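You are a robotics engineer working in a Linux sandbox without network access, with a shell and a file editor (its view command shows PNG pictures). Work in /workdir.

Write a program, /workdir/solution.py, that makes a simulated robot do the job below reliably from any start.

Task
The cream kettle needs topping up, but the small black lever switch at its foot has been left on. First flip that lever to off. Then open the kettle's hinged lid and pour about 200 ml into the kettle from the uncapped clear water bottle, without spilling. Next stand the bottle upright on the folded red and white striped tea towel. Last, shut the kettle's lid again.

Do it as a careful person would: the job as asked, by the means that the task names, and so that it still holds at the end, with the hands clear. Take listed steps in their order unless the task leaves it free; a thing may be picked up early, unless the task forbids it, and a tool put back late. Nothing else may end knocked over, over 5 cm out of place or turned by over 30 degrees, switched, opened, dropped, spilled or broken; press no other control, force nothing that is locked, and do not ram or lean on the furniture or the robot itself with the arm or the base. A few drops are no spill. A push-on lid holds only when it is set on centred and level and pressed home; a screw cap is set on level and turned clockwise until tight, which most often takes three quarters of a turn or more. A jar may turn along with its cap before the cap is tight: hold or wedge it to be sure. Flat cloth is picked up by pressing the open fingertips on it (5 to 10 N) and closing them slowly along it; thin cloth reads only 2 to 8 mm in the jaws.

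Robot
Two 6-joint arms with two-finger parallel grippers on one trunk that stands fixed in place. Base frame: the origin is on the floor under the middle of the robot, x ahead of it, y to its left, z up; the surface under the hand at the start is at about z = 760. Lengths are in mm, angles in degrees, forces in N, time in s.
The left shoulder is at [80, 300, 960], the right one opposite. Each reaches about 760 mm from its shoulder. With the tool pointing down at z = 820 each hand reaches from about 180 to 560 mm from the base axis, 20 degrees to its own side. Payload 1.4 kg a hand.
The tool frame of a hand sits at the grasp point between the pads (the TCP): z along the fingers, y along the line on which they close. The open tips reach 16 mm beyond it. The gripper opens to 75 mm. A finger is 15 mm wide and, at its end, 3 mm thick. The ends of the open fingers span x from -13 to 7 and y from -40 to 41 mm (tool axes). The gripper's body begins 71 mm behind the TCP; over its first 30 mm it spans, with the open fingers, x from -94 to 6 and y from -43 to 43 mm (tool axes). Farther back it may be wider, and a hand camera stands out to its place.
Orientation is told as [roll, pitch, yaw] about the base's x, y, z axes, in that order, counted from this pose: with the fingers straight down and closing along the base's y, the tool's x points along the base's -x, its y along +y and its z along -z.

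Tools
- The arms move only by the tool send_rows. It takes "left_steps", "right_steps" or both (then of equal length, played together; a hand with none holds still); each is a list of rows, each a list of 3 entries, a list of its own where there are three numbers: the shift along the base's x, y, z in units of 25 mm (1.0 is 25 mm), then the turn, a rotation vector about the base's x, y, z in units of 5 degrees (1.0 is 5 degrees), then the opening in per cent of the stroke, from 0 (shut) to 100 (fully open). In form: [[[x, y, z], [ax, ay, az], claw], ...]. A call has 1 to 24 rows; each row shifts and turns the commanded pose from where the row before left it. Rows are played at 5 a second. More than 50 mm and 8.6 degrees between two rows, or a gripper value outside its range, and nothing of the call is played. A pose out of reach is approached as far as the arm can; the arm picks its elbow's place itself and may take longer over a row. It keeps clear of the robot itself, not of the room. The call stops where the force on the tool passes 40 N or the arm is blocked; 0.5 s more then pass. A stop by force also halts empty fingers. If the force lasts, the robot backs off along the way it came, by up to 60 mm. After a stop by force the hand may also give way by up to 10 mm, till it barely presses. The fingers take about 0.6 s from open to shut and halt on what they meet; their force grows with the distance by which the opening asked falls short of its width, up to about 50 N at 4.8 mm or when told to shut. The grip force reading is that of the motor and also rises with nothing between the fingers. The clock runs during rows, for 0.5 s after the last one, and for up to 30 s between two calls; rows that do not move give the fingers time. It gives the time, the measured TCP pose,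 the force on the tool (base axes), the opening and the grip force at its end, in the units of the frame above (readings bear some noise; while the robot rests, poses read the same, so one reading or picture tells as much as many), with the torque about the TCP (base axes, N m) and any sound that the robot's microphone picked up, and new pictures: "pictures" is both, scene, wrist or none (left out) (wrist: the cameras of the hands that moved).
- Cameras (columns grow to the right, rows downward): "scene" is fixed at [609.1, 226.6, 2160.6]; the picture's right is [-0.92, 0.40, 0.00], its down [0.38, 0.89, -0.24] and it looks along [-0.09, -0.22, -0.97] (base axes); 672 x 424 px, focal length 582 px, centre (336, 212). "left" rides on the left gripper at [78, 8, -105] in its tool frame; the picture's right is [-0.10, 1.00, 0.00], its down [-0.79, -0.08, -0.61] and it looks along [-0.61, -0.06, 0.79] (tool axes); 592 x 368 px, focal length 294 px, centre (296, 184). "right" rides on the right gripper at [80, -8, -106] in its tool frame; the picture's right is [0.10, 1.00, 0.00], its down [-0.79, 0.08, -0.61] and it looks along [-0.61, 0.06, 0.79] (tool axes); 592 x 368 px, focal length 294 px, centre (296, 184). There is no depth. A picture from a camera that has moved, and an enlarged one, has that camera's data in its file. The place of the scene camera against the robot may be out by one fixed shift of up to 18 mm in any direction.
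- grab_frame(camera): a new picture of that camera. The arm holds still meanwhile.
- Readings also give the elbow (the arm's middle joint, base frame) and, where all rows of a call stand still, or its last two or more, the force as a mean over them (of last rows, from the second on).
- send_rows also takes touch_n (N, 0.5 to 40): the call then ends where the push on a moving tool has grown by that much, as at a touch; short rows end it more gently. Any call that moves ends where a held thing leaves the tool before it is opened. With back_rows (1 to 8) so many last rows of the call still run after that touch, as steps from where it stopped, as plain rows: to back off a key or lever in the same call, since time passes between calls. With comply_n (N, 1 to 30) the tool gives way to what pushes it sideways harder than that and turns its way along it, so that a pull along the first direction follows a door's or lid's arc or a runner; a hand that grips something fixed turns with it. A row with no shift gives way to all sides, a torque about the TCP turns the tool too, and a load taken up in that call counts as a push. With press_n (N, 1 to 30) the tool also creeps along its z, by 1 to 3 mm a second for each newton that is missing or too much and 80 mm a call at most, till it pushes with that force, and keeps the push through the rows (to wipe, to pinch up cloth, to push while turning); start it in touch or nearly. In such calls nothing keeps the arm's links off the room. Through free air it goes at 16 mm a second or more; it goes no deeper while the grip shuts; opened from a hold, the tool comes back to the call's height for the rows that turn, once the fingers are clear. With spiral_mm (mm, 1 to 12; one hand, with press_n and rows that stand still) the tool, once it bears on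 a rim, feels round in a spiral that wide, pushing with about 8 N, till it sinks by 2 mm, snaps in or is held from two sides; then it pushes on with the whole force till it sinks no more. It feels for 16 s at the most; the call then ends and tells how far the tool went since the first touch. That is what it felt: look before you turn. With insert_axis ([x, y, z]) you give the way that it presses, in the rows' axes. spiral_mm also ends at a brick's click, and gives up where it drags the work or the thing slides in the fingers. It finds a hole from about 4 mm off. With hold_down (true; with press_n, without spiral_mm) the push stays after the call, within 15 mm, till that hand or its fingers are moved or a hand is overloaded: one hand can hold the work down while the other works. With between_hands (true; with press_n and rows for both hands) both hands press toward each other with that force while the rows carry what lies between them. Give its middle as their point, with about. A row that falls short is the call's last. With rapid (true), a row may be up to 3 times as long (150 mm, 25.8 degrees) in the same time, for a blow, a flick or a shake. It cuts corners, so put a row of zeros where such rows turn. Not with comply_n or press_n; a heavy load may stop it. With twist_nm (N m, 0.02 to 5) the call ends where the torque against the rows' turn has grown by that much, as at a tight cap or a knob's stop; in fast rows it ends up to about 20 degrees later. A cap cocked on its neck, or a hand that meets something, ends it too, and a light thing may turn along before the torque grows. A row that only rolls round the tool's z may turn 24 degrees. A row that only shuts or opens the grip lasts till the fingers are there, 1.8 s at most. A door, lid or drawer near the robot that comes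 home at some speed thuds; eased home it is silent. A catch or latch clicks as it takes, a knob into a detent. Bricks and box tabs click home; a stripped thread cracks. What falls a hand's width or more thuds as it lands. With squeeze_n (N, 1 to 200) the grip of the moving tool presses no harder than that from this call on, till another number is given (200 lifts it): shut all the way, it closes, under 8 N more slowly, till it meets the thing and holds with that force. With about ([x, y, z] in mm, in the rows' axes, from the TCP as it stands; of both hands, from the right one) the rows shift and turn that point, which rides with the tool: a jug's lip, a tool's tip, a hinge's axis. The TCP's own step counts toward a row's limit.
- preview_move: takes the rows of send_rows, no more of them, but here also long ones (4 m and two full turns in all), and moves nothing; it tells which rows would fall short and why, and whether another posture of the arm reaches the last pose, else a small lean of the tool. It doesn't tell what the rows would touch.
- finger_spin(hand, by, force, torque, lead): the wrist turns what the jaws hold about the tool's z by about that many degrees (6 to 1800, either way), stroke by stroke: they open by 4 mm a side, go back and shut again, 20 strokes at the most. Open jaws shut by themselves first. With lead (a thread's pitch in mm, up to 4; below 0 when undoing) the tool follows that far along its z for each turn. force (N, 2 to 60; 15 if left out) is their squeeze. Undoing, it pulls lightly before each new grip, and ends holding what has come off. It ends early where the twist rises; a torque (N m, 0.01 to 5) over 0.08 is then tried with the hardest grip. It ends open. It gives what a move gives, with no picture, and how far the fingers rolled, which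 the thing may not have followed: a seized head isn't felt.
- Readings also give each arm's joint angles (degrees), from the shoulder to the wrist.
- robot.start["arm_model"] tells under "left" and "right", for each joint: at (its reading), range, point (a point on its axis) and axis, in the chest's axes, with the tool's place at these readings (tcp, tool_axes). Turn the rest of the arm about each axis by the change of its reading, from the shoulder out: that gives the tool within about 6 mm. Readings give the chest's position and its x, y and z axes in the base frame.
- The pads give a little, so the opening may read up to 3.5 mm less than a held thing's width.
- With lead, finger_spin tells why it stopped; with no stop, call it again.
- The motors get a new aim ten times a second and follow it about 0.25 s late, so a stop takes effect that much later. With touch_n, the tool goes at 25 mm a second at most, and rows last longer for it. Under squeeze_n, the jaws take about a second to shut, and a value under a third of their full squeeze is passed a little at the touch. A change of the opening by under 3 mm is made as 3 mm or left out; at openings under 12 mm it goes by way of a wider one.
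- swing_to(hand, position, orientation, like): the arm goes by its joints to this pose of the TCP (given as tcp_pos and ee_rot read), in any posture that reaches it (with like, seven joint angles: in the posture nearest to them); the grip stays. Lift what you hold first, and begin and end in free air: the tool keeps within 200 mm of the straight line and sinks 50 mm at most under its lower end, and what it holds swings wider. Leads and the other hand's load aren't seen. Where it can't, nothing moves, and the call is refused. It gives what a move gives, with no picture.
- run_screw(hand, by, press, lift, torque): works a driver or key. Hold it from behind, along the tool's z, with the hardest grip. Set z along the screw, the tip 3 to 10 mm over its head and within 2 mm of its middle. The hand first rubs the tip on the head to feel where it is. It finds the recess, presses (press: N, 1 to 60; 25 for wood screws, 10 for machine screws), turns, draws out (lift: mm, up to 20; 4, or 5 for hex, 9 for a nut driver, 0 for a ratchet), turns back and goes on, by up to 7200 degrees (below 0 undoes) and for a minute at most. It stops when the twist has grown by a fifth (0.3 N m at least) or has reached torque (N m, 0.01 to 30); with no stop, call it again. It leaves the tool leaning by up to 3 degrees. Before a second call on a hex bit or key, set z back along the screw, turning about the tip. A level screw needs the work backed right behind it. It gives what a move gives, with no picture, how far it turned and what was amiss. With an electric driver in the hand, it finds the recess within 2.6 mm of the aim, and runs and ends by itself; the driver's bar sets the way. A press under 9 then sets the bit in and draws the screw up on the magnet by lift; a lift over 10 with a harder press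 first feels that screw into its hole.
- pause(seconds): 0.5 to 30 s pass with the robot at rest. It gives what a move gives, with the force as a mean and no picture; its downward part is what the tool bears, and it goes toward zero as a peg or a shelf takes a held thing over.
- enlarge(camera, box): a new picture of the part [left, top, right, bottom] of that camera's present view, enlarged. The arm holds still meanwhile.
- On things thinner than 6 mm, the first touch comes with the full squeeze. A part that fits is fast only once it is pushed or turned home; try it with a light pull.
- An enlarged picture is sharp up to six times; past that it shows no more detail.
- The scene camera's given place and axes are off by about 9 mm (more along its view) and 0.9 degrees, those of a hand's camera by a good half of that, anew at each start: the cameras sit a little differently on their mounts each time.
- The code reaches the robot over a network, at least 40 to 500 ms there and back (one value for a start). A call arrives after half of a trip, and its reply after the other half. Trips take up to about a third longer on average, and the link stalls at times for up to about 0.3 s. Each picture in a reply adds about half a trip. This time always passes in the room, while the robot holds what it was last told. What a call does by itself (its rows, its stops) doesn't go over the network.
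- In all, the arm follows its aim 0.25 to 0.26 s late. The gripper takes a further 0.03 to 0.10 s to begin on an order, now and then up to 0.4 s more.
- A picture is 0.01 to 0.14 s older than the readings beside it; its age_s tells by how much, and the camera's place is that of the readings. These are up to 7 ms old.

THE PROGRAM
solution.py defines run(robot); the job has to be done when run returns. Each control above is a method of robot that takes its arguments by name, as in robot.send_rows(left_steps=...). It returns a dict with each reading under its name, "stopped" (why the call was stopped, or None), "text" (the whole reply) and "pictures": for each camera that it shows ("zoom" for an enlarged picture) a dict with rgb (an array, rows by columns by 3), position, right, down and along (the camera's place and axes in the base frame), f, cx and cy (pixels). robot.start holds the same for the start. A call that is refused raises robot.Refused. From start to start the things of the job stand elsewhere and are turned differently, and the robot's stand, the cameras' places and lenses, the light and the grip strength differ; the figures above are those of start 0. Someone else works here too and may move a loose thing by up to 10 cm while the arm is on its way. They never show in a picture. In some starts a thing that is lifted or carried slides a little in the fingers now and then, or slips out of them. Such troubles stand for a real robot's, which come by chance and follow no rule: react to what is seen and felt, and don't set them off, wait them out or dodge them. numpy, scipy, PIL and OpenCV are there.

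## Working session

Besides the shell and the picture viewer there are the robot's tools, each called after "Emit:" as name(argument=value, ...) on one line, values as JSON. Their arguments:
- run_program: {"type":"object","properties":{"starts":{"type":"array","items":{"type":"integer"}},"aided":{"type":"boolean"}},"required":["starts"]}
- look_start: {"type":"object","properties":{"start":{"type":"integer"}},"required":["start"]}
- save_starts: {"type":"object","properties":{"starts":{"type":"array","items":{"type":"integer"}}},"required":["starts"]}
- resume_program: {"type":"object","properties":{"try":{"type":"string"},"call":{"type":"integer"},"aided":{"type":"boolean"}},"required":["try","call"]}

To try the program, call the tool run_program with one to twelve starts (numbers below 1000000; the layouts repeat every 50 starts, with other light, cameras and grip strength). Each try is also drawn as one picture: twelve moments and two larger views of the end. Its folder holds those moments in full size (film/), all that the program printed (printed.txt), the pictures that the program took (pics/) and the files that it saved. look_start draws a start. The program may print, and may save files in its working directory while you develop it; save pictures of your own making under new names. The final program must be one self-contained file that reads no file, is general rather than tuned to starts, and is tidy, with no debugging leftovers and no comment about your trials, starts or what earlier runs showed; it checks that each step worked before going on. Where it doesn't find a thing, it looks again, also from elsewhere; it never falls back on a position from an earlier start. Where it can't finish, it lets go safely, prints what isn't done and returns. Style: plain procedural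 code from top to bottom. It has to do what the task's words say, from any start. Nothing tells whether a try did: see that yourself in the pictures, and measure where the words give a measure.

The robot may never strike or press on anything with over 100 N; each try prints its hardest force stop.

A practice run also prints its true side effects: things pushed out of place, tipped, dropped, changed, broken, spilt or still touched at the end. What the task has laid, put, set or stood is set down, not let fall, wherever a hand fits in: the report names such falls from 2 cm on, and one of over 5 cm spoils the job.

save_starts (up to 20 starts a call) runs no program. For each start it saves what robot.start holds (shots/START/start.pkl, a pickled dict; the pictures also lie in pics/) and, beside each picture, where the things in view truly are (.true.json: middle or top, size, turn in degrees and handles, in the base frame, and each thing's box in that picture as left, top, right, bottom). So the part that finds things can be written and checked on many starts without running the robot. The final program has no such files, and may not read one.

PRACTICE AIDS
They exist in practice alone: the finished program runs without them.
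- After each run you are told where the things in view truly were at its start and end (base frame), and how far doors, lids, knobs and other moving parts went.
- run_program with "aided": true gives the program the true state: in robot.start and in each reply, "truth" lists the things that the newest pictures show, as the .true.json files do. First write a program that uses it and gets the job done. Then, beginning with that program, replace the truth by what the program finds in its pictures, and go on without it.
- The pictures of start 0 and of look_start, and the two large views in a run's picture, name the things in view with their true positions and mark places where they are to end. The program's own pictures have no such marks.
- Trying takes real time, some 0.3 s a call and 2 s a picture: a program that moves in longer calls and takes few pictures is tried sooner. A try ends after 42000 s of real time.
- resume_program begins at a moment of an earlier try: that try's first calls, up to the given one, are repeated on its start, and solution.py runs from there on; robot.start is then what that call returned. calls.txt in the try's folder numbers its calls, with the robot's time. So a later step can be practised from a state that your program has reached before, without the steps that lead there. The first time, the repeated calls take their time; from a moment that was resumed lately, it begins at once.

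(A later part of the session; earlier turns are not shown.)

```bash
cd /workdir/dev && cat parts/c_see.py parts/c_things.py
```

```text
# ---------------------------------------------------------------- pictures

def camera_at(arm, tool):
    return chained(tool, (arm["mount"][0], arm["mount"][1] @ turn_by(arm["skew"])))


def pixels(view, camera, points):
    p = within(camera, points)
    return view["centre"] + view["f"] * p[..., :2] / np.maximum(p[..., 2:], 1.0)


def sample(image, uv):
    """Interpolated values at pixel places of any shape."""
    flat = np.clip(uv, -9, 2000).astype(np.float32).reshape(-1, 2) - 0.5
    grid = np.vstack([flat, np.zeros((-len(flat) % 1024, 2), np.float32)]).reshape(-1, 1024, 2)
    found = cv2.remap(image, grid, None, cv2.INTER_LINEAR, borderMode=cv2.BORDER_REPLICATE)
    return found.reshape(grid.size // 2, -1)[:len(flat)].reshape(uv.shape[:-1] + image.shape[2:])


def soft(x):
    return (1 / (1 + np.exp(-np.clip(x, -30, 30)))).astype(np.float32)


def finger_outline(side, gap):
    shape = np.array([(6, 0, 16), (-7, 0, 16), (-21, 0, 2), (-50, 0, -30), (-70, 0, -58), (6, 30, -66),
                      (6, 19, -36), (6, 9.5, -14), (6, 6.3, -1), (6, 3.2, 15)])
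    return (shape + [0, gap / 2, 0]) * [1, side, 1]


def free_of_hand(arm, view):
    """1 where the picture shows the room, 0 on the hand itself and along the picture's border."""
    wide = arm["gap"] / 2 + 30
    body = [(6, -wide, -59), (6, wide, -59), (-94, wide + 30, -100), (-94, -wide - 30, -100)]
    mask = np.ones(view["rgb"].shape[:2], np.uint8)
    for part in (finger_outline(1, arm["gap"]), finger_outline(-1, arm["gap"]), body):
        corners = np.round(pixels(view, arm["mount"], part)).astype(np.int32)
        cv2.fillConvexPoly(mask, cv2.convexHull(corners), 0)
    free = (cv2.distanceTransform(mask, cv2.DIST_L2, 3) > view["f"] / 50).astype(np.float32)
    free[:2] = free[-2:] = free[:, :2] = free[:, -2:] = 0
    return free


def new_view(arm, picture):
    """A picture with the joint readings that go with it and its maps of dark and cream."""
    rgb = picture["rgb"].astype(np.float32)
    view = dict(rgb=rgb, f=picture["f"], centre=np.array([picture["cx"], picture["cy"]], float),
                read=arm["read"] + arm["slack"], camera=camera_at(arm, tool_now(arm)))
    view["free"] = free_of_hand(arm, view)
    smooth = np.log(cv2.GaussianBlur(rgb, (0, 0), 1.0) + 8)
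    light = cv2.GaussianBlur(rgb.mean(2), (0, 0), 0.6)
    bright = np.percentile(light, 85)
    tones = smooth[..., :2] - smooth[..., 1:]
    if arm["tint"] is None:
        arm["tint"] = np.median(tones[light > bright], axis=0)
    view["red"], view["yellow"] = np.moveaxis(tones - arm["tint"], 2, 0)
    view["light"] = light / bright
    view["dark"] = soft((0.42 - view["light"]) / 0.04)
    view["cream"] = (soft((view["yellow"] - 0.05) / 0.012) * soft((0.17 - view["yellow"]) / 0.015)
                     * (1 - view["dark"]))
    return view


def look(job, arm):
    picture = job["robot"].grab_frame(camera=arm["hand"])["pictures"][arm["hand"]]
    if arm["gap"] > STROKE - 1:
        arm["brightest"] = np.maximum(arm["brightest"], picture["rgb"].max(2))
    arm["lens"] = dict(f=picture["f"], centre=np.array([picture["cx"], picture["cy"]], float))
    return new_view(arm, picture)


def look_closely(job, arm, point, radius):
    """An enlarged picture of the ball about a point."""
    camera = camera_at(arm, tool_now(arm))
    size = 2 * arm["lens"]["centre"]
    half = arm["lens"]["f"] * radius / within(camera, point)[2]
    half = np.clip(half, size[1] / 12, size[1] / 2) * size / size[1]
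    middle = np.clip(pixels(arm["lens"], camera, point), half, size - half)
    box = [int(x) for x in np.r_[middle - half, middle + half]]
    return new_view(arm, job["robot"].enlarge(camera=arm["hand"], box=box)["pictures"]["zoom"])


def measure_mount(arm):
    """Place the camera on the hand by where it sees the open fingertips."""
    lens, tips, seen = arm["lens"], [], []
    for side in (-1, 1):
        tips.append([6, side * (STROKE / 2 + 2), 16])
        expected = pixels(lens, arm["mount"], tips[-1])
        outline = pixels(lens, arm["mount"], finger_outline(side, STROKE)) - expected + [14, 9]
        pattern = np.full((36 * 8, 28 * 8), 255, np.uint8)
        cv2.fillPoly(pattern, [np.round(outline * 8 - 0.5).astype(np.int32)], 0)
        pattern = cv2.resize(pattern, (28, 36), interpolation=cv2.INTER_AREA).astype(np.float32)
        left, top = np.round(expected - [54, 41]).astype(int)
        window = arm["brightest"][top:top + 100, left:left + 108].astype(np.float32)
        window = np.minimum(window, np.float32(2.6 * np.percentile(window, 8) + 10))
        match = cv2.matchTemplate(window, cv2.GaussianBlur(pattern, (0, 0), 0.7), cv2.TM_CCOEFF_NORMED)
        row, column = np.add(np.unravel_index(match[1:-1, 1:-1].argmax(), match[1:-1, 1:-1].shape), 1)
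        if match[row, column] < 0.8:
            return
        peak = [0.5 * (a - c) / min(a - 2 * b + c, -1e-6)
                for a, b, c in (match[row, column - 1:column + 2], match[row - 1:row + 2, column])]
        seen.append(np.add([left + column + 14, top + row + 9], peak))
    axes = arm["mount"][1]
    place = least_squares(lambda p: (pixels(lens, (p, axes), tips) - seen).ravel(), arm["mount"][0]).x
    arm["mount"] = place, axes


def pose_seeing(arm, eye, target, roll=0.0):
    """The tool pose with the camera at eye and the target in the clear part of its picture."""
    sight = target - eye
    axes = pointing(bearing(sight), -elevation(sight), roll) @ ry(27)
    return eye - axes @ arm["mount"][0], axes


# ---------------------------------------------------------------- finding the kettle

def kettle_radius(height):
    return 78.6 - 0.1053 * (height - 32.4)


def kettle_outline(eye):
    """Edge points seen from eye, their tangents, the way out of the cream or the base, their kinds.

    Kinds: 0 cream to dark, 1 cream to anything, 2 dark to anything.
    """
    parts = []

    def add(radius, height, angles, upright, outward, kind, facing, wanted=True):
        points = circle(radius, height, angles)
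        out = unit(points * [1, 1, 0])
        around, rising = np.cross(UP, out), UP - 0.1053 * out
        normal = outward * (around if upright else UP)
        if upright and kind == 1:
            normal = out
        shown = wanted & (((out + 0.1 * UP) * unit(eye - points)).sum(1) > facing)
        parts.append(np.c_[points, rising if upright else around, normal + 0 * points,
                           np.full(len(points), kind)][shown])

    a = np.arange(0, 360, 4.0)
    off_handle, off_lever = abs(a - 180), abs(a - LEVER_BEARING)
    add(78.6, 32.4, a, False, -1, 0, 0.25, (off_handle > 25) & (off_lever > 9))
    add(60.1, 208, a, False, 1, 1, 0.25, (off_handle > 25) & (off_handle < 125))
    add(89.5, 0.5, a, False, -1, 2, 0.2, (off_handle > 25) & (off_lever > 22))
    z = np.arange(42, 186, 6.0)
    half = np.degrees(np.arccos(np.clip(kettle_radius(eye[2]) / length(eye[:2]), -1, 1)))
    for angle in (bearing(eye) - half, bearing(eye) + half):
        add(kettle_radius(z), z, angle, True, 1, 1, -1, abs(angle % 360 - 180) > 22)
    z = np.arange(56, 150, 7.0)
    add(kettle_radius(z), z, 67.9 + (z - 100) / 1000, True, 1, 0, 0.35)
    add(kettle_radius(z), z, 87.9 - (z - 100) / 1000, True, -1, 0, 0.35)
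    add(kettle_radius(49.8), 49.8, np.linspace(72, 84, 4), False, 1, 0, 0.35)
    add(kettle_radius(159.9), 159.9, np.linspace(72, 84, 4), False, -1, 0, 0.35)
    table = np.vstack(parts)
    return table[:, :3], table[:, 3:6], table[:, 6:9], table[:, 9]


def kettle_edges(view, camera, reach):
    """Match the outline to edges within reach pixels; camera is in the kettle's frame."""
    points, tangents, outward, kinds = kettle_outline(camera[0])
    uv = pixels(view, camera, points)
    along = unit(pixels(view, camera, points + tangents) - uv)
    across = np.c_[-along[:, 1], along[:, 0]]
    across *= np.sign(((pixels(view, camera, points + outward) - uv) * across).sum(1))[:, None]
    steps = np.arange(-reach - 6, reach + 6.1, 0.5)
    grid = (uv[:, None, None] + steps[:, None, None] * across[:, None, None]
            + np.array([[-1.2], [0], [1.2]]) * along[:, None, None])
    cream, dark, colour = (sample(view[name], grid).mean(2) for name in ("cream", "dark", "rgb"))
    inner = np.arange(12, len(steps) - 12)

    def mean(profile, first, last):
        total = np.cumsum(profile, 1)
        return (total[:, inner + last] - total[:, inner + first - 1]) / (last - first + 1)

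    cream_ends = mean(cream, -8, -1) - mean(cream, 1, 8)
    dark_begins = mean(dark, 1, 4) - mean(dark, -8, -1) + 0.3
    score = np.choose(kinds.astype(int)[:, None],
                      [np.minimum(cream_ends, dark_begins), cream_ends, mean(dark, -8, -1) - mean(dark, 1, 8)])
    best = np.argmax(score - 0.25 * (steps[inner] / reach) ** 2, 1)[:, None]
    rows = np.arange(len(points))[:, None]
    strip = colour[rows, inner[best] + np.arange(-8, 9)]
    slope = length(strip[:, 2:] - strip[:, :-2])
    near = np.argmax((slope * np.exp(-np.arange(-7, 8) ** 2 / 32))[:, 2:-2], 1)[:, None] + np.arange(5)
    weight = np.maximum(slope[rows, near] - 0.5 * slope[rows, near].max(1, keepdims=True), 1e-9)
    offset = steps[inner[best]][:, 0] + 0.5 * np.average(near - 7, axis=1, weights=weight)
    hits = uv + offset[:, None] * across
    good = (score[rows, best][:, 0] > 0.4) & (sample(view["free"], hits) > 0.5)
    return (points[good], hits[good], across[good]), (sample(view["free"], uv) > 0.5).sum()


def edge_errors(view, camera, edges):
    points, hits, across = edges
    return ((pixels(view, camera, points) - hits) * across).sum(1)


def robust(errors, scale):
    return np.sign(errors) * np.sqrt(np.log1p((errors / scale) ** 2))


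def fit_kettle(view, guess, tilt, height):
    """The kettle's pose that fits the picture, or None; tilt and height say how free those are."""
    def pose(x):
        return guess[0] + x[:3], turn_by(x[3:]) @ guess[1]

    def camera(x):
        return chained(inverted(pose(x)), view["camera"])

    def residuals(x):
        return np.r_[robust(edge_errors(view, camera(x), edges), max(0.5, reach / 5)),
                     x / [30, 30, height, tilt, tilt, 4]]

    x = np.zeros(6)
    for reach in (20, 12, 8, 4, 3):
        edges, shown = kettle_edges(view, camera(x), reach)
        if len(edges[0]) < 20:
            return None
        x = least_squares(residuals, x, max_nfev=15).x
    close = abs(edge_errors(view, camera(x), edges)) < 1
    view["edges"] = tuple(part[close] for part in edges)
    view["share"] = close.sum() / max(shown, 1)
    return pose(x) if close.sum() >= 40 and view["share"] > 0.6 else None


def search_kettle(view, tilt):
    """The best place and heading for a cream cone on a black base anywhere on the table."""
    marks = np.array([(kettle_radius(z), a, z, 0) for z in (42, 80, 120, 160, 198)
                      for a in (-62, -35, -12, 12, 35, 62)]
                     + [(r, a, z, 1) for r, z in ((89, 12), (80, 27)) for a in range(-60, 61, 24)]
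                     + [(35, -80, 220, 1), (35, 80, 220, 1), (45, 0, 218, 1), (0, 0, 223, 1)]
                     + [(kettle_radius(z) + 13, a, z, 2) for z in (55, 90, 125, 160) for a in (-85, 85)])
    maps = cv2.GaussianBlur(np.dstack([view["cream"], view["dark"], view["free"]]), (0, 0), 1.5)
    eye = view["camera"][0]

    def best_of(feet, rolls):
        angles = marks[:, 1] + bearing((eye - feet).T)[:, None]
        points = feet[:, None] + circle(marks[:, 0], marks[:, 2], angles)
        found = []
        for roll in rolls:
            cream, dark, free = np.moveaxis(sample(maps, pixels(view, (eye, view["camera"][1] @ rz(roll)),
                                                                points)), 2, 0)
            score = sum((value * free)[:, marks[:, 3] == kind].mean(1) for kind, value in
                        enumerate([cream - 0.4, 0.8 * (dark - 0.4), 0.6 * (0.3 - cream)]))
            found.append((score.max(), roll, feet[score.argmax()]))
        return max(found, key=lambda entry: entry[0])

    def lattice(*axes):
        return np.stack(np.meshgrid(*axes), -1).reshape(-1, 3).astype(float)

    heights = TABLE + 8 * tilt * np.array([-1, -0.5, 0, 0.5, 1])
    _, roll, foot = best_of(lattice(np.arange(280, 900, 16), np.arange(-650, 651, 16), heights), (-tilt, 0, tilt))
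    near = np.arange(-18, 19, 6)
    _, roll, foot = best_of(foot + lattice(near, near, near), roll + tilt * np.array([-0.5, 0, 0.5]))
    camera = eye, view["camera"][1] @ rz(roll)

    z = np.arange(58, 156, 12.0)
    marks = np.array([(kettle_radius(h), a, h, 1) for h in z for a in (72, 79, 86)]
                     + [(kettle_radius(h) + 3, 180, h, 1) for h in (50, 55, 60, 190, 195, 200)]
                     + [(80, LEVER_BEARING, 36, 1), (84, LEVER_BEARING, 38, 1)]
                     + [(kettle_radius(h), a, h, -1.3) for h in z for a in (61, 97)])
    headings = np.arange(0, 360, 3.0)
    points = circle(marks[:, 0], marks[:, 2], marks[:, 1] + headings[:, None])
    facing = np.clip(4 * ((unit(points * [1, 1, 0]) + 0.1 * UP) * unit(eye - foot - points)).sum(2) - 0.8, 0, 1)
    uv = pixels(view, camera, foot + points)
    score = (1 - sample(view["cream"], uv) - 0.2 * (marks[:, 3] > 0)) * sample(view["free"], uv) * facing
    pose = foot, rz(headings[(score @ marks[:, 3]).argmax()])
    return chained(view["camera"], chained(inverted(camera), pose))


def silhouette(job, view, points):
    """1 inside the outline of a convex part of the kettle."""
    corners = np.round(16 * pixels(view, view["camera"], placed(job["kettle"], points)) - 8).astype(np.int32)
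    return cv2.fillConvexPoly(np.zeros(view["dark"].shape, np.uint8), cv2.convexHull(corners), 1, shift=4)


def angle_shown(job, view, parts_at, angles, behind):
    """The angle at which a black moving thing best covers what is dark, away from what lies behind it."""
    evidence = (view["dark"] - 0.5) * view["free"] * (1 - silhouette(job, view, behind))
    return max(angles, key=lambda angle: (evidence * np.max([silhouette(job, view, part)
                                                             for part in parts_at(angle)], 0)).sum())


def calibrate(job, arm):
    """Fit the joints' misreadings and the kettle's place to those of the arm's pictures that agree.

    Whatever the joints misread, the TCP's place is read nearly right where the arm starts from.
    """
    usual, spread = np.array([(0, 0.5), (0, 0.8), (0, 0.8), (0, 2.5), (0, 2.5), (0, 4),
                              (0, 0.01), (0.04, 0.06), (0.04, 0.08), (0.25, 0.2), (0.25, 0.2), (0, 0.1),
                              (0, 0.4), (0, 0.4), (0, 0.4), (0, 1.5), (0, 1), (0, 2.5), (0, 2), (0, 2), (0, 2)]).T
    told, views = arm["told"], arm["views"]
    weights = [weight_torques(arm, view["read"]) for view in views]

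    def errors(x):
        job["kettle"] = arm["kettle"] = np.array([x[0], x[1], TABLE + x[2]]), rz(x[3])
        offsets, flex, skew, longer, aside = np.split(usual + spread * x[4:], [6, 12, 15, 18])
        arm.update(offsets=offsets, flex=flex, skew=skew, tcp=told["tcp"] + longer)
        astray = forward(told, arm["home"] + misreading(arm, arm["home"]))[0] - forward(told, arm["home"])[0]
        arm["root"] = told["root"] - astray + aside
        cameras = [camera_at(arm, forward(arm, view["read"] + offsets + flex * weight))
                   for view, weight in zip(views, weights)]
        return [edge_errors(view, chained(inverted(job["kettle"]), camera), view["edges"])
                for view, camera in zip(views, cameras)]

    start = np.r_[job["kettle"][0][:2], 0, bearing(job["kettle"][1][:, 0]), np.zeros(len(spread))]
    x = least_squares(lambda x: np.r_[np.concatenate(errors(x)) / 3, x[2] / 1.5, x[4:]], start, x_scale="jac").x
    misfits = [np.sqrt(np.mean(e ** 2)) for e in errors(x)]
    if max(misfits) > 2.2 and len(views) > 3:
        del views[int(np.argmax(misfits))]
        calibrate(job, arm)


# ---------------------------------------------------------------- finding the bottle and the towel

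def bottle_marks(eye, blur):
    """Pairs of points on and beside the neck ring, the label's stripes and its sides, and their kinds."""
    around = bearing(eye) + np.linspace(-1, 1, 9) * 62
    half = np.degrees(np.arccos(min(32 / length(eye[:2]), 1)))
    sides = bearing(eye) + np.array([-half, half])
    pairs = []

    def add(kind, on, beside):
        pairs.append(np.c_[on.reshape(-1, 3), beside.reshape(-1, 3), np.full(on.size // 3, kind)])

    add(0, circle(16, RING, around), circle(16, RING + 2 + 2 * blur, around))
    add(0, circle(16.5 - blur, RING, np.repeat(sides, 3)), circle(17 + 2 * blur, RING, np.repeat(sides, 3)))
    add(1, circle(32, 61.6 + min(blur, 2.4), around), circle(32, 61.6 - 1.5 * blur, around))
    add(1, circle(32 - blur, 64, np.repeat(sides, 3)), circle(32 + blur, 64, np.repeat(sides, 3)))
    add(2, circle(32, 111, around), circle(32, 110 - 1.5 * blur, around))
    heights = np.linspace(70, 106, 6)[:, None]
    add(3, circle(32 - blur, heights, sides), circle(32 + blur, heights, sides))
    table = np.vstack(pairs)
    return table[:, :3], table[:, 3:6], table[:, 6]


def bottle_evidence(view, places, turns, blur):
    """How well each of the four kinds of marks shows, for many poses of the bottle; and how much is in sight."""
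    on, beside, kinds = bottle_marks(within((places[0], turns[0]), view["camera"][0]), blur)
    maps = np.dstack([np.clip((view["yellow"] - 0.25) / 0.5, 0, 1), np.clip(-view["yellow"] / 0.6, 0, 1),
                      view["light"], view["free"]])
    a, b = (sample(maps, pixels(view, view["camera"], places[:, None] + points @ turns.transpose(0, 2, 1)))
            for points in (on, beside))
    step = np.choose(kinds.astype(int), [a[..., 0] - b[..., 0], a[..., 1] - b[..., 1], a[..., 1] - b[..., 1],
                                         np.minimum(abs(a[..., 2] - b[..., 2]) * 4, 1)])
    free = a[..., 3] * b[..., 3]
    return [np.stack([x[:, kinds == kind].mean(1) for kind in range(4)], 1) for x in (step * free, free)]


def fit_bottle(view, guess, spread):
    """The bottle's pose near a guess and how well its marks show; spread is for shift and turn in its frame."""
    draw, spread = np.random.default_rng(0), np.array(spread)
    pixel = length(guess[0] + 120 * UP - view["camera"][0]) / view["f"]
    middle, width = np.zeros(6), np.ones(6)
    for count, blur in ((3000, 3), (800, 2.5), (400, 2), (300, 1.7), (300, 1.5), (300, 1.5), (300, 1.5)):
        x = middle + width * np.vstack([np.zeros(6), draw.normal(size=(count, 6))])
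        turns = guess[1] @ Rotation.from_rotvec(np.radians(x[:, 3:] * spread[3:])).as_matrix()
        places = placed(guess, x[:, :3] * spread[:3] + 90 * UP) - 90 * turns[:, :, 2]
        shown, free = bottle_evidence(view, places, turns, blur * pixel)
        order = np.argsort(0.02 * (x ** 2).sum(1) - shown @ [1, 1, 0.6, 0.4])[:16]
        middle, width = x[order[0]], np.maximum(1.2 * x[order].std(0), 0.4 * width)
    best = order[0]
    return (places[best], turns[best]), shown[best] / np.maximum(free[best], 0.5)


def ray_to_level(view, uv, height):
    eye, axes = view["camera"]
    ray = axes @ np.r_[(uv - view["centre"]) / view["f"], 1]
    return eye + ray * (height - eye[2]) / ray[2]


def spot_bottle(job, arm, view):
    """The foot of a standing bottle that shows its yellow neck ring and, enlarged, its label; or None."""
    gold = ((view["yellow"] > 0.4) & (view["red"] > -0.05) & (view["free"] > 0)).astype(np.uint8)
    likely = []
    for left, top, wide, high, _ in cv2.connectedComponentsWithStats(cv2.dilate(gold, np.ones((3, 3))))[2][1:]:
        neck = ray_to_level(view, np.array([left + wide / 2, top + high / 2]), TABLE + RING)
        size = max(wide, high) * within(view["camera"], neck)[2] / view["f"]
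        if 15 < size < 55 and 60 < neck[0] < 850 and abs(neck[1]) < 750:
            guess = neck - RING * UP, rz(bearing(neck - view["camera"][0]))
            likely.append(fit_bottle(view, guess, [20, 6, 3, 0.5, 0.5, 0]))
    for pose, shown in sorted(likely, key=lambda entry: -entry[1][:3].sum())[:3]:
        if shown[0] > 0.15:
            close = look_closely(job, arm, pose[0] + 130 * UP, 100)
            pose, shown = fit_bottle(close, pose, [15, 4, 3, 0.5, 0.5, 0])
            if shown[0] > 0.3 and shown[1] > 0.13 and shown[1] + shown[2] > 0.22 and shown[3] > 0.45:
                return np.r_[pose[0][:2], TABLE]
    return None


def spot_towel(job, arm, view):
    """The middle of the top of the red and white towel, or None unless it shows whole."""
    cell, corner = 3.0, np.array([60, -600])
    x, y = np.meshgrid(np.arange(230), np.arange(420))
    grid = np.dstack([corner + cell * np.dstack([x, y]), np.full(x.shape, TABLE + TOWEL_TOP / 2)])
    uv = pixels(view, view["camera"], grid)
    red = (sample(view["red"], uv) > 0.65) & (sample(view["yellow"], uv) < 0.3) & (sample(view["free"], uv) > 0.5)
    red = cv2.medianBlur(red.astype(np.uint8), 3)
    count, labels = cv2.connectedComponents(cv2.dilate(red, np.ones((13, 13))))
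    for label in range(1, count):
        cells = np.argwhere((labels == label) & (red > 0))[:, ::-1].astype(np.float32)
        middle, sides, _ = cv2.minAreaRect(cells)
        if 130 < cell * min(sides) and cell * max(sides) < 200 and len(cells) > 0.2 * sides[0] * sides[1]:
            return np.r_[corner + cell * np.array(middle), TABLE + TOWEL_TOP]
    return None
```

```bash
cd /workdir/dev && cat parts/d_room.py parts/e_lever.py parts/f_lid.py
```

```text
# ---------------------------------------------------------------- keeping clear

PARKED = np.array([0.0, -15, 95, 80, 0, 0])
BOTTLE_SHAPE = [(31, 3), (32, 40), (32, 90), (32, 135), (24, 158), (18, 175), (17, 195), (13, 213)]
BOTTLE_POINTS = np.vstack([circle(r, z, np.arange(0, 360, 30)) for r, z in BOTTLE_SHAPE])
FINGER_POINTS = np.array([(6, 3, 16), (-7, 3, 16), (6, 8, -5), (-26, 8, -5), (6, 14, -25), (-44, 14, -25),
                          (6, 30, -62), (-25, 30, -62), (-50, 30, -62), (-72, 30, -62), (-94, 30, -62)])
BODY_POINTS = np.array(list(itertools.product((6, -44, -94), (-43, 0, 43), (-62, -100)))
                       + list(itertools.product((61, 97), (-26, 26), (-124, -88))) + [(40, 0, -108)]
                       + [(-9, 0, -130), (-79, 0, -130), (-44, 35, -130), (-44, -35, -130)])


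def arm_points(arm, q, gap, tips=True, hold=None):
    """Balls that cover the held bottle, the hand and, as the last six, the arm: middles and radii."""
    tool, (shoulder, elbow, wrist, palm) = links(arm, q)
    finger = FINGER_POINTS[0 if tips else 4:] + [0, gap / 2, 0]
    held = BOTTLE_POINTS[:0] if hold is None else placed(hold, BOTTLE_POINTS)
    hand = placed(tool, np.vstack([held, finger, finger * [1, -1, 1], BODY_POINTS]))
    limbs = [palm, wrist, elbow, (2 * wrist + elbow) / 3, (wrist + 2 * elbow) / 3, (shoulder + elbow) / 2]
    return np.vstack([hand, limbs]), np.r_[np.zeros(len(hand)), 38, 38, 45, 35, 35, 35]


def outside(*excess):
    """Distance from a box or a drum, given the excess over each of its half sizes."""
    excess = np.array(excess)
    return np.linalg.norm(np.maximum(excess, 0), axis=0) + np.minimum(excess.max(0), 0)


def lid_frame(angle):
    """What the lid's swing does to the kettle's frame."""
    return HINGE - ry(-angle) @ HINGE, ry(-angle)


def distance_to_kettle(job, points):
    local = within(job["kettle"], points)
    x, y, z = local.T
    r = np.hypot(x, y)
    u, v, w = within(lid_frame(job["lid"]), local).T
    return np.min([outside(r - kettle_radius(z), z - RIM), outside(r - 90, z - 24),
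                   outside(np.hypot(x - 55, y) - 25, abs(z - 200) - 13),
                   outside(abs(x + 100) - 42, abs(y) - 13, abs(z - 125) - 85),
                   outside(np.hypot(u, v) - 62, abs(w - 218) - 7),
                   length(np.c_[u, v, w] - KNOB) - 12,
                   length(local - circle(112, 32, LEVER_BEARING)) - 20], 0)


def clearance(job, arm, q, gap=None, tips=True):
    """The least distance of the arm, and of the bottle that it holds, from all else.

    Other things may stand anywhere on the table but round the things of the job, so the hand
    comes low only there, and only once it is known where the bottle is.
    """
    points, radii = arm_points(arm, q, arm["opening"] if gap is None else gap, tips, arm["hold"])
    x, y, z = points.T
    gaps = [outside(abs(x - 47) - 123, abs(y) - 430, abs(z - 828) - 28)]
    room = [z - TABLE - 200]
    if job["kettle"] is not None:
        gaps.append(distance_to_kettle(job, points))
    if job["bottle"] is not None:
        places = [job["kettle"][0], job["bottle"]] + ([] if job["towel"] is None else [job["towel"]])
        room += [radius - length((points - place)[:, :2]) for place, radius in zip(places, (310, 250, 250))]
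        if all(each["hold"] is None for each in (arm, other_arm(job, arm))):
            u, v, w = (points - job["bottle"]).T
            gaps += [outside(np.hypot(u, v) - 32, w - 150), outside(np.hypot(u, v) - 18, w - 213)]
    theirs, sizes = other_arm(job, arm)["resting"]
    bare = 0 if arm["hold"] is None else len(BOTTLE_POINTS)
    return min((np.min(gaps, 0) - radii).min(), np.max(room, 0)[:-6].min(), (z - radii)[bare:].min() - TABLE - 12,
               (length(points[:, None] - theirs) - radii[:, None] - sizes).min() - 25)


def other_arm(job, arm):
    return job["arms"]["left" if arm["hand"] == "right" else "right"]


def joint_line(start, end):
    count = 1 + int(abs(end - start).max() / 4)
    return [start + t * (end - start) for t in np.linspace(0, 1, count + 1)[1:]]


def route(job, arm, start, goal):
    """A short clear way between two postures, in legs; or None. Only near its ends may it come close to things."""
    ends = np.array([start, goal])
    room = np.array([clearance(job, arm, q) for q in ends])

    def clear(q):
        return clearance(job, arm, q) > min(35, (room - 5 + np.maximum(abs(q - ends).max(1) - 50, 0)).min())

    lifted = [inverse(arm, shifted(forward(arm, q), up * UP)) for q in ends for up in (40, 90, 150, 220)]
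    drawn_in = [q + share * (PARKED - q) * [0, 1, 1, 1, 0, 0] for q in ends for share in (0, 0.3, 0.6, 1)]
    scattered = drawn_in + np.random.default_rng(0).normal(size=(16, 8, 6)) * [10, 12, 16, 20, 14, 8]
    others = [*lifted, *drawn_in, *np.vstack(scattered)]
    stops = np.array([start, goal] + [q for q in others if leeway(q) > 0 and clear(q)])
    cost = length(stops[:, None] - stops) + 25
    for _ in range(1200):
        onward = dijkstra(cost, indices=1, return_predecessors=True)[1]
        if onward[0] < 0:
            break
        order = [0]
        while order[-1] != 1:
            order.append(onward[order[-1]])
        legs = {(a, b): joint_line(stops[a], stops[b]) for a, b in zip(order, order[1:])}
        blocked = [pair for pair, leg in legs.items() if not all(map(clear, leg))]
        if not blocked:
            return list(legs.values())
        for a, b in blocked:
            cost[a, b] = cost[b, a] = np.inf
    return None


def travel(job, arm, goal):
    legs = route(job, arm, joints_now(arm), goal)
    if legs is None:
        raise Unfinished("no clear way for the %s arm" % arm["hand"])
    for leg in legs:
        if follow(job, arm, leg):
            raise Unfinished("the %s arm was stopped on its way" % arm["hand"])


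def park(job, arm):
    travel(job, arm, PARKED + [12 * arm["side"], 0, 0, 0, 0, 0])


# ---------------------------------------------------------------- looking round

def spot_kettle(job, view, doubt):
    """The kettle's pose as this picture shows it, given a doubt in degrees about the camera's."""
    pose = None if job["kettle"] is None else fit_kettle(view, job["kettle"], doubt, 8 * doubt)
    if pose is None or view["share"] < 0.8:
        pose = fit_kettle(view, search_kettle(view, doubt), doubt, 8 * doubt)
    return pose


def viewpoints(job, arm, target, nearest, farthest):
    """Postures clear of everything that have the target in view from between two distances."""
    found = []
    for out, swing, height, roll in itertools.product((130, 210, 290, 370, 450, 530), range(-60, 61, 15),
                                                      (900, 980, 1060, 1150, 1240), (-70, 0, 70)):
        eye = np.r_[arm["root"][:2], 0] + circle(out, height, swing)
        if nearest < length(eye - target) < farthest and eye[0] > 150 and abs(eye[1]) < 430:
            q = inverse(arm, pose_seeing(arm, eye, target, roll))
            if leeway(q) > 6 and clearance(job, arm, q, STROKE) > 45:
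                found.append(q)
    return found


def unlike(postures, others):
    """How far each posture is from the nearest of the others."""
    return length((np.array(postures)[:, None] - others) * [1, 1, 1, 1, 1, 0.5]).min(1)


def tour(job, arm, postures, count):
    """Go to the first few postures that are unlike each other, and yield a picture from each."""
    visited = []
    for q in postures:
        fresh = not visited or unlike([q], visited)[0] > 25
        if len(visited) < count and fresh and route(job, arm, joints_now(arm), q) is not None:
            visited.append(q)
            travel(job, arm, q)
            yield look(job, arm)


def learn_from(job, arm, view):
    """Add a picture of the kettle to the arm's calibration; begin afresh if the kettle has been moved."""
    sure = len(arm["views"]) >= 3
    pose = spot_kettle(job, view, 2 if sure else 5)
    if pose is not None:
        if sure and length((pose[0] - arm["kettle"][0])[:2]) > 35:
            arm["views"].clear()
        arm["views"].append(view)
        job["kettle"] = pose
        measure_mount(arm)
        calibrate(job, arm)


def study_kettle(job, arm, count, nearest, farthest):
    """Look at the kettle from unlike postures, to learn its place and how the joints misread."""
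    used = [view["read"] for view in arm["views"]] or [PARKED]
    for _ in range(2 * count):
        choices = viewpoints(job, arm, placed(job["kettle"], [0, 0, 110]), nearest, farthest)
        if len(arm["views"]) >= count or not choices:
            break
        used.append(choices[int(np.argmax(unlike(choices, used)))])
        for view in tour(job, arm, used[-1:], 1):
            learn_from(job, arm, view)
    park(job, arm)


def find_kettle(job):
    for swing, bend in ((-25, 65), (15, 65), (-50, 70), (-25, 85), (15, 85), (45, 75)):
        for arm in job["arms"].values():
            travel(job, arm, np.array([swing * arm["side"], -5, 90, bend, 0, 0]))
            learn_from(job, arm, look(job, arm))
            if arm["views"]:
                return arm
            park(job, arm)
    raise Unfinished("the kettle was not found")


def observe(job, target, read, misfit, nearest, farthest):
    """Look at a place with the free hands until read makes something of a picture; else return None.

    misfit rates the way from that place to the camera.
    """
    options = []
    for arm in job["arms"].values():
        def cost(q):
            return misfit(camera_at(arm, forward(arm, q))[0] - target) + abs(q[5]) / 5

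        if arm["hold"] is None:
            postures = sorted(viewpoints(job, arm, target, nearest, farthest), key=cost)
            options += [(cost(q), arm, postures) for q in postures[:1]]
    for _, arm, postures in sorted(options, key=lambda option: option[0]):
        readings = (read(job, arm, view) for view in tour(job, arm, postures, 2))
        found = next((reading for reading in readings if reading is not None), None)
        park(job, arm)
        if found is not None:
            return found
    return None


def find(job, name):
    """Search for the bottle or the towel, first where it was last seen."""
    spot, height, slope = (spot_bottle, 190, 25) if name == "bottle" else (spot_towel, 60, 70)
    places = [(400, 60), (350, 300), (350, -300), (600, 150), (600, -150), (180, 520), (180, -520)]
    if job[name] is not None:
        places.insert(0, job[name][:2])
    job[name] = None
    for place in places:
        job[name] = observe(job, np.r_[place, TABLE + height], spot,
                            lambda way: abs(elevation(way) - slope) + abs(length(way) - 400) / 10, 260, 650)
        if job[name] is not None:
            return
    raise Unfinished("the %s was not found" % name)


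def examine(job, part, bearings, angle_of):
    """The angle of a moving part of the kettle, seen from low down along one of its bearings."""
    target = placed(job["kettle"], [0, 0, 100 + part[2] / 3])

    def misfit(way):
        line = np.linspace(placed(job["kettle"], part), target + way, 30) - job["bottle"]
        hidden = outside(length(line[:, :2]) - 32, line[:, 2] - LIP[2]).min() < 35
        askew = abs(wrapped(bearing(way @ job["kettle"][1]) - np.array(bearings))).min()
        return askew + abs(elevation(line[-1] - line[0]) - 8) + length(way) / 20 + 99 * hidden

    def read(job, arm, view):
        pose = spot_kettle(job, view, 0.3)
        if pose is None:
            return None
        job["kettle"] = pose
        return angle_of(job, arm)

    angle = observe(job, target, read, misfit, 280, 600)
    if angle is None:
        raise Unfinished("the kettle is out of sight")
    return angle


def survey(job):
    arms = list(job["arms"].values())
    for arm in arms:
        place, axes = tool_now(arm)
        if glide(job, arm, (place + 130 * UP, ry(-15) @ axes), 40):
            raise Unfinished("the %s arm cannot rise" % arm["hand"])
        park(job, arm)
    finder = find_kettle(job)
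    for arm in sorted(arms, key=lambda arm: arm is not finder):
        study_kettle(job, arm, 6, 330, 750)
    find(job, "bottle")
    find(job, "towel")
    for arm in arms:
        study_kettle(job, arm, 12, 250, 520)


def sight_kettle(job, arm, near):
    """Refresh the kettle's pose with this hand, from a posture like the one given. Returns whether it stayed put."""
    postures = viewpoints(job, arm, placed(job["kettle"], [0, 0, 110]), 250, 520)
    for view in tour(job, arm, sorted(postures, key=lambda q: unlike([q], [near])[0]), 4):
        pose = spot_kettle(job, view, 0.3)
        if pose is not None:
            before, job["kettle"] = job["kettle"], pose
            return length(pose[0] - before[0]) < 15
    raise Unfinished("the %s hand cannot see the kettle" % arm["hand"])


def face_kettle(job, plan):
    """Make a plan, and make sure with the hand that it names that the kettle is where the plan has it."""
    for _ in range(4):
        arm, pose, choice = plan(job)
        if sight_kettle(job, arm, inverse(arm, pose)):
            return arm, choice
        park(job, arm)
    raise Unfinished("the kettle does not stay in place")


# ---------------------------------------------------------------- the lever

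def hook_pose(job, style, back=0.0, height=12.0):
    """The tool with its lower fingertip under the lever's paddle, or drawn back from there."""
    askew, pitch, roll = style
    axes = pointing(LEVER_BEARING + 180 - askew, pitch, roll)
    tip = circle(114, height, LEVER_BEARING) - back * unit(axes[:, 2] * [1, 1, 0])
    return chained(job["kettle"], (tip - axes @ [-0.5, -np.sign(roll) * HOOK_GAP / 2, 16], axes))


def plan_hook(job):
    """The arm that reaches the lever best, a pose on its way, and how it holds its hand."""
    best = -np.inf, None
    for arm, style in itertools.product(job["arms"].values(),
                                        itertools.product(range(0, 61, 10), (33,), (90, -90))):
        path = [inverse(arm, hook_pose(job, style, *place)) for place in ((45, 60), (25, 20), (0, 12), (0, 35))]
        joints = min(map(leeway, path))
        if joints > 2:
            room = min(clearance(job, arm, q, HOOK_GAP, tips=False) for q in path)
            score = min(joints, 15) + joints / 20 + min(room, 8) * 2 - abs(style[0] - 20) / 4
            best = max(best, (score, (arm, hook_pose(job, style, 45, 60), style)), key=lambda entry: entry[0])
    if best[1] is None:
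        raise Unfinished("the lever is out of reach")
    return best[1]


def lever_angle(job, arm):
    """How far the lever is pressed down, as this hand sees it."""
    paddle = np.array(list(itertools.product((24, 54), (-13, 13), (-3.5, 3.5))))
    view = look_closely(job, arm, placed(job["kettle"], circle(110, 32, LEVER_BEARING)), 45)
    base = circle(91, np.array([[0], [33]]), np.arange(0, 360, 10)).reshape(-1, 3)
    return angle_shown(job, view, lambda angle: [(LEVER_PIVOT + paddle @ ry(angle).T) @ rz(LEVER_BEARING).T],
                       np.arange(-4, LEVER_ON + 5), base)


def pinch_lever(job, arm, style):
    """Squeeze the paddle between slanted fingertips: that turns it up without tipping the light kettle."""
    set_fingers(job, arm, HOOK_GAP)
    travel(job, arm, solved(arm, [hook_pose(job, style, 45, 60)])[0])
    if reach(job, arm, hook_pose(job, style, 25, 24), 15, 2):
        glide(job, arm, hook_pose(job, style), 8, push=NO_PUSH)
        glide(job, arm, hook_pose(job, style), 10, push=2 * UP)
        job["clicked"] = False
        for force in (8, 22, 30, 40, 50, 200):
            if not job["clicked"]:
                set_fingers(job, arm, 0, squeeze_n=force)
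        glide(job, arm, hook_pose(job, style, 0, 20), 30, push=NO_PUSH)
        set_fingers(job, arm, HOOK_GAP, squeeze_n=200)
        glide(job, arm, hook_pose(job, style, 30, 28))
    glide(job, arm, hook_pose(job, style, 45, 60))
    set_fingers(job, arm, STROKE)


def switch_off(job):
    for _ in range(3):
        arm, style = face_kettle(job, plan_hook)
        pinch_lever(job, arm, style)
        park(job, arm)
        sides = LEVER_BEARING - 75, LEVER_BEARING + 75
        if examine(job, circle(110, 32, LEVER_BEARING), sides, lever_angle) < LEVER_ON / 2:
            return
    raise Unfinished("the lever stays on")


# ---------------------------------------------------------------- the lid

def knob_pose(job, heading, angle, lead=0.0, back=0.0, up=0.0):
    """The tool gripping the knob low and deep, turned ahead of the lid by lead; or drawn back from there."""
    axes = ry(-lead) @ pointing(heading, 3)
    on_lid = KNOB + up * UP + axes @ [6, 0, 6 - back], axes
    return chained(job["kettle"], chained(lid_frame(angle), on_lid))


def plan_knob(job):
    """The arm that follows the knob best through the lid's swing, a pose on its way, and its hand's heading."""
    best = -np.inf, None
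    for arm, size, sign in itertools.product(job["arms"].values(), range(60, 111, 5), (-1, 1)):
        joints = min(leeway(inverse(arm, knob_pose(job, sign * size, angle, back=back)))
                     for angle, back in ((0, 55), (0, 0), (30, 0), (60, 0), (LID_OPEN, 0), (LID_OPEN, 55)))
        if joints > -2:
            score = min(joints, 12) + joints / 20 - abs(size - 78) / 4
            best = max(best, (score, (arm, knob_pose(job, sign * size, 0, back=55), sign * size)), key=lambda entry: entry[0])
    if best[1] is None:
        raise Unfinished("the lid's knob is out of reach")
    return best[1]


def lid_angle(job, arm):
    """How far the lid is open, as this hand sees it."""
    around = np.arange(0, 360, 10)
    disc = np.vstack([circle(61, 213, around), circle(58, 218, around), circle(35, 224, around)])
    disc[:, 0] = np.minimum(disc[:, 0], 48)
    knob = KNOB + np.vstack([circle(r, z, around) for r, z in ((6, -12), (12.5, -1), (12.5, 4), (7, 8.5))])
    view = look_closely(job, arm, placed(job["kettle"], [0, 0, 250]), 100)
    angles = np.r_[-2:8:0.5, 8:LID_OPEN + 5:2]
    return angle_shown(job, view, lambda angle: [placed(lid_frame(angle), part) for part in (disc, knob)],
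                       angles, circle(60, RIM, around))


def grip_knob(job, arm, heading):
    """Go to the knob with the fingers half open and shut them. Returns whether they hold it."""
    set_fingers(job, arm, KNOB_GAP)
    travel(job, arm, solved(arm, [knob_pose(job, heading, job["lid"], back=55, up=8)])[0])
    return (reach(job, arm, knob_pose(job, heading, job["lid"], back=35, up=6), tolerance=2.5)
            and close_on_knob(job, arm, heading))


def close_on_knob(job, arm, heading):
    if reach(job, arm, knob_pose(job, heading, job["lid"]), 8):
        set_fingers(job, arm, 0, squeeze_n=200)
    return 15 < arm["gap"] < 28


def leave_knob(job, arm, heading):
    set_fingers(job, arm, KNOB_GAP)
    glide(job, arm, knob_pose(job, heading, job["lid"], back=5, up=5), 8)
    glide(job, arm, knob_pose(job, heading, job["lid"], back=55, up=8))
    set_fingers(job, arm, STROKE)
    park(job, arm)


def knob_held_at(job, arm):
    """The lid's angle that the hand's place stands for, and how far the hand is off the knob's arc."""
    now = within(job["kettle"], placed(tool_now(arm), [-6, 0, -6]))[::2] - HINGE[::2]
    shut = (KNOB - HINGE)[::2]
    return bearing(now) - bearing(shut), length(now) - length(shut)


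def swing_lid(job, arm, heading, goal):
    path = [knob_pose(job, heading, angle) for angle in np.linspace(job["lid"], goal, 12)[1:]]
    follow(job, arm, solved(arm, path), 8, push=NO_PUSH)
    job["lid"] = np.clip(knob_held_at(job, arm)[0], 0, LID_OPEN)


def undo_catch(job, arm, heading):
    """Twist and lift the knob ever harder, leaning against the kettle's tipping, until the lid gives.

    The twist turns the knob in the fingers, so they let go of it afterwards.
    """
    before = np.array(knob_held_at(job, arm))
    for step in range(1, 11):
        push = job["kettle"][1] @ [min(0.3 + 0.4 * step, 2), 0, 1.2 + 0.3 * step]
        glide(job, arm, knob_pose(job, heading, 0, min(4 * step, 28)), 8, push=push)
        angle, astray = knob_held_at(job, arm) - before
        if arm["gap"] < 15 or astray < -15 or (angle > 5 and astray > -3):
            break
    glide(job, arm, tool_now(arm), 8, push=NO_PUSH)
    set_fingers(job, arm, KNOB_GAP)
    job["lid"] = LID_AJAR
    return angle > 5


def sight_lid(job):
    """How far the lid is open. It rests only shut, on its catch or nearly upright."""
    angle = examine(job, [0, 0, 230], (-90, 90), lid_angle)
    job["lid"] = np.clip(job["lid"], LID_OPEN - 7, LID_OPEN) if angle > 45 else np.clip(angle, 0, LID_AJAR)
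    return job["lid"]


def open_lid(job):
    for _ in range(4):
        arm, heading = face_kettle(job, plan_knob)
        if grip_knob(job, arm, heading) and undo_catch(job, arm, heading) and close_on_knob(job, arm, heading):
            swing_lid(job, arm, heading, LID_OPEN + 1)
        leave_knob(job, arm, heading)
        if sight_lid(job) > 45:
            return
    raise Unfinished("the lid does not stay open")


def shut_lid(job):
    sight_lid(job)
    for _ in range(4):
        arm, heading = face_kettle(job, plan_knob)
        job["clicked"] = False
        if grip_knob(job, arm, heading):
            swing_lid(job, arm, heading, 1)
            for force in (2, 4, 7, 11, 16):
                if not job["clicked"] and arm["gap"] > 15:
                    glide(job, arm, knob_pose(job, heading, 0), 15, push=-force * UP)
            glide(job, arm, knob_pose(job, heading, 0), 15, push=NO_PUSH)
        leave_knob(job, arm, heading)
        if sight_lid(job) < (45 if job["clicked"] else 1):
            return
    raise Unfinished("the lid does not latch")
```

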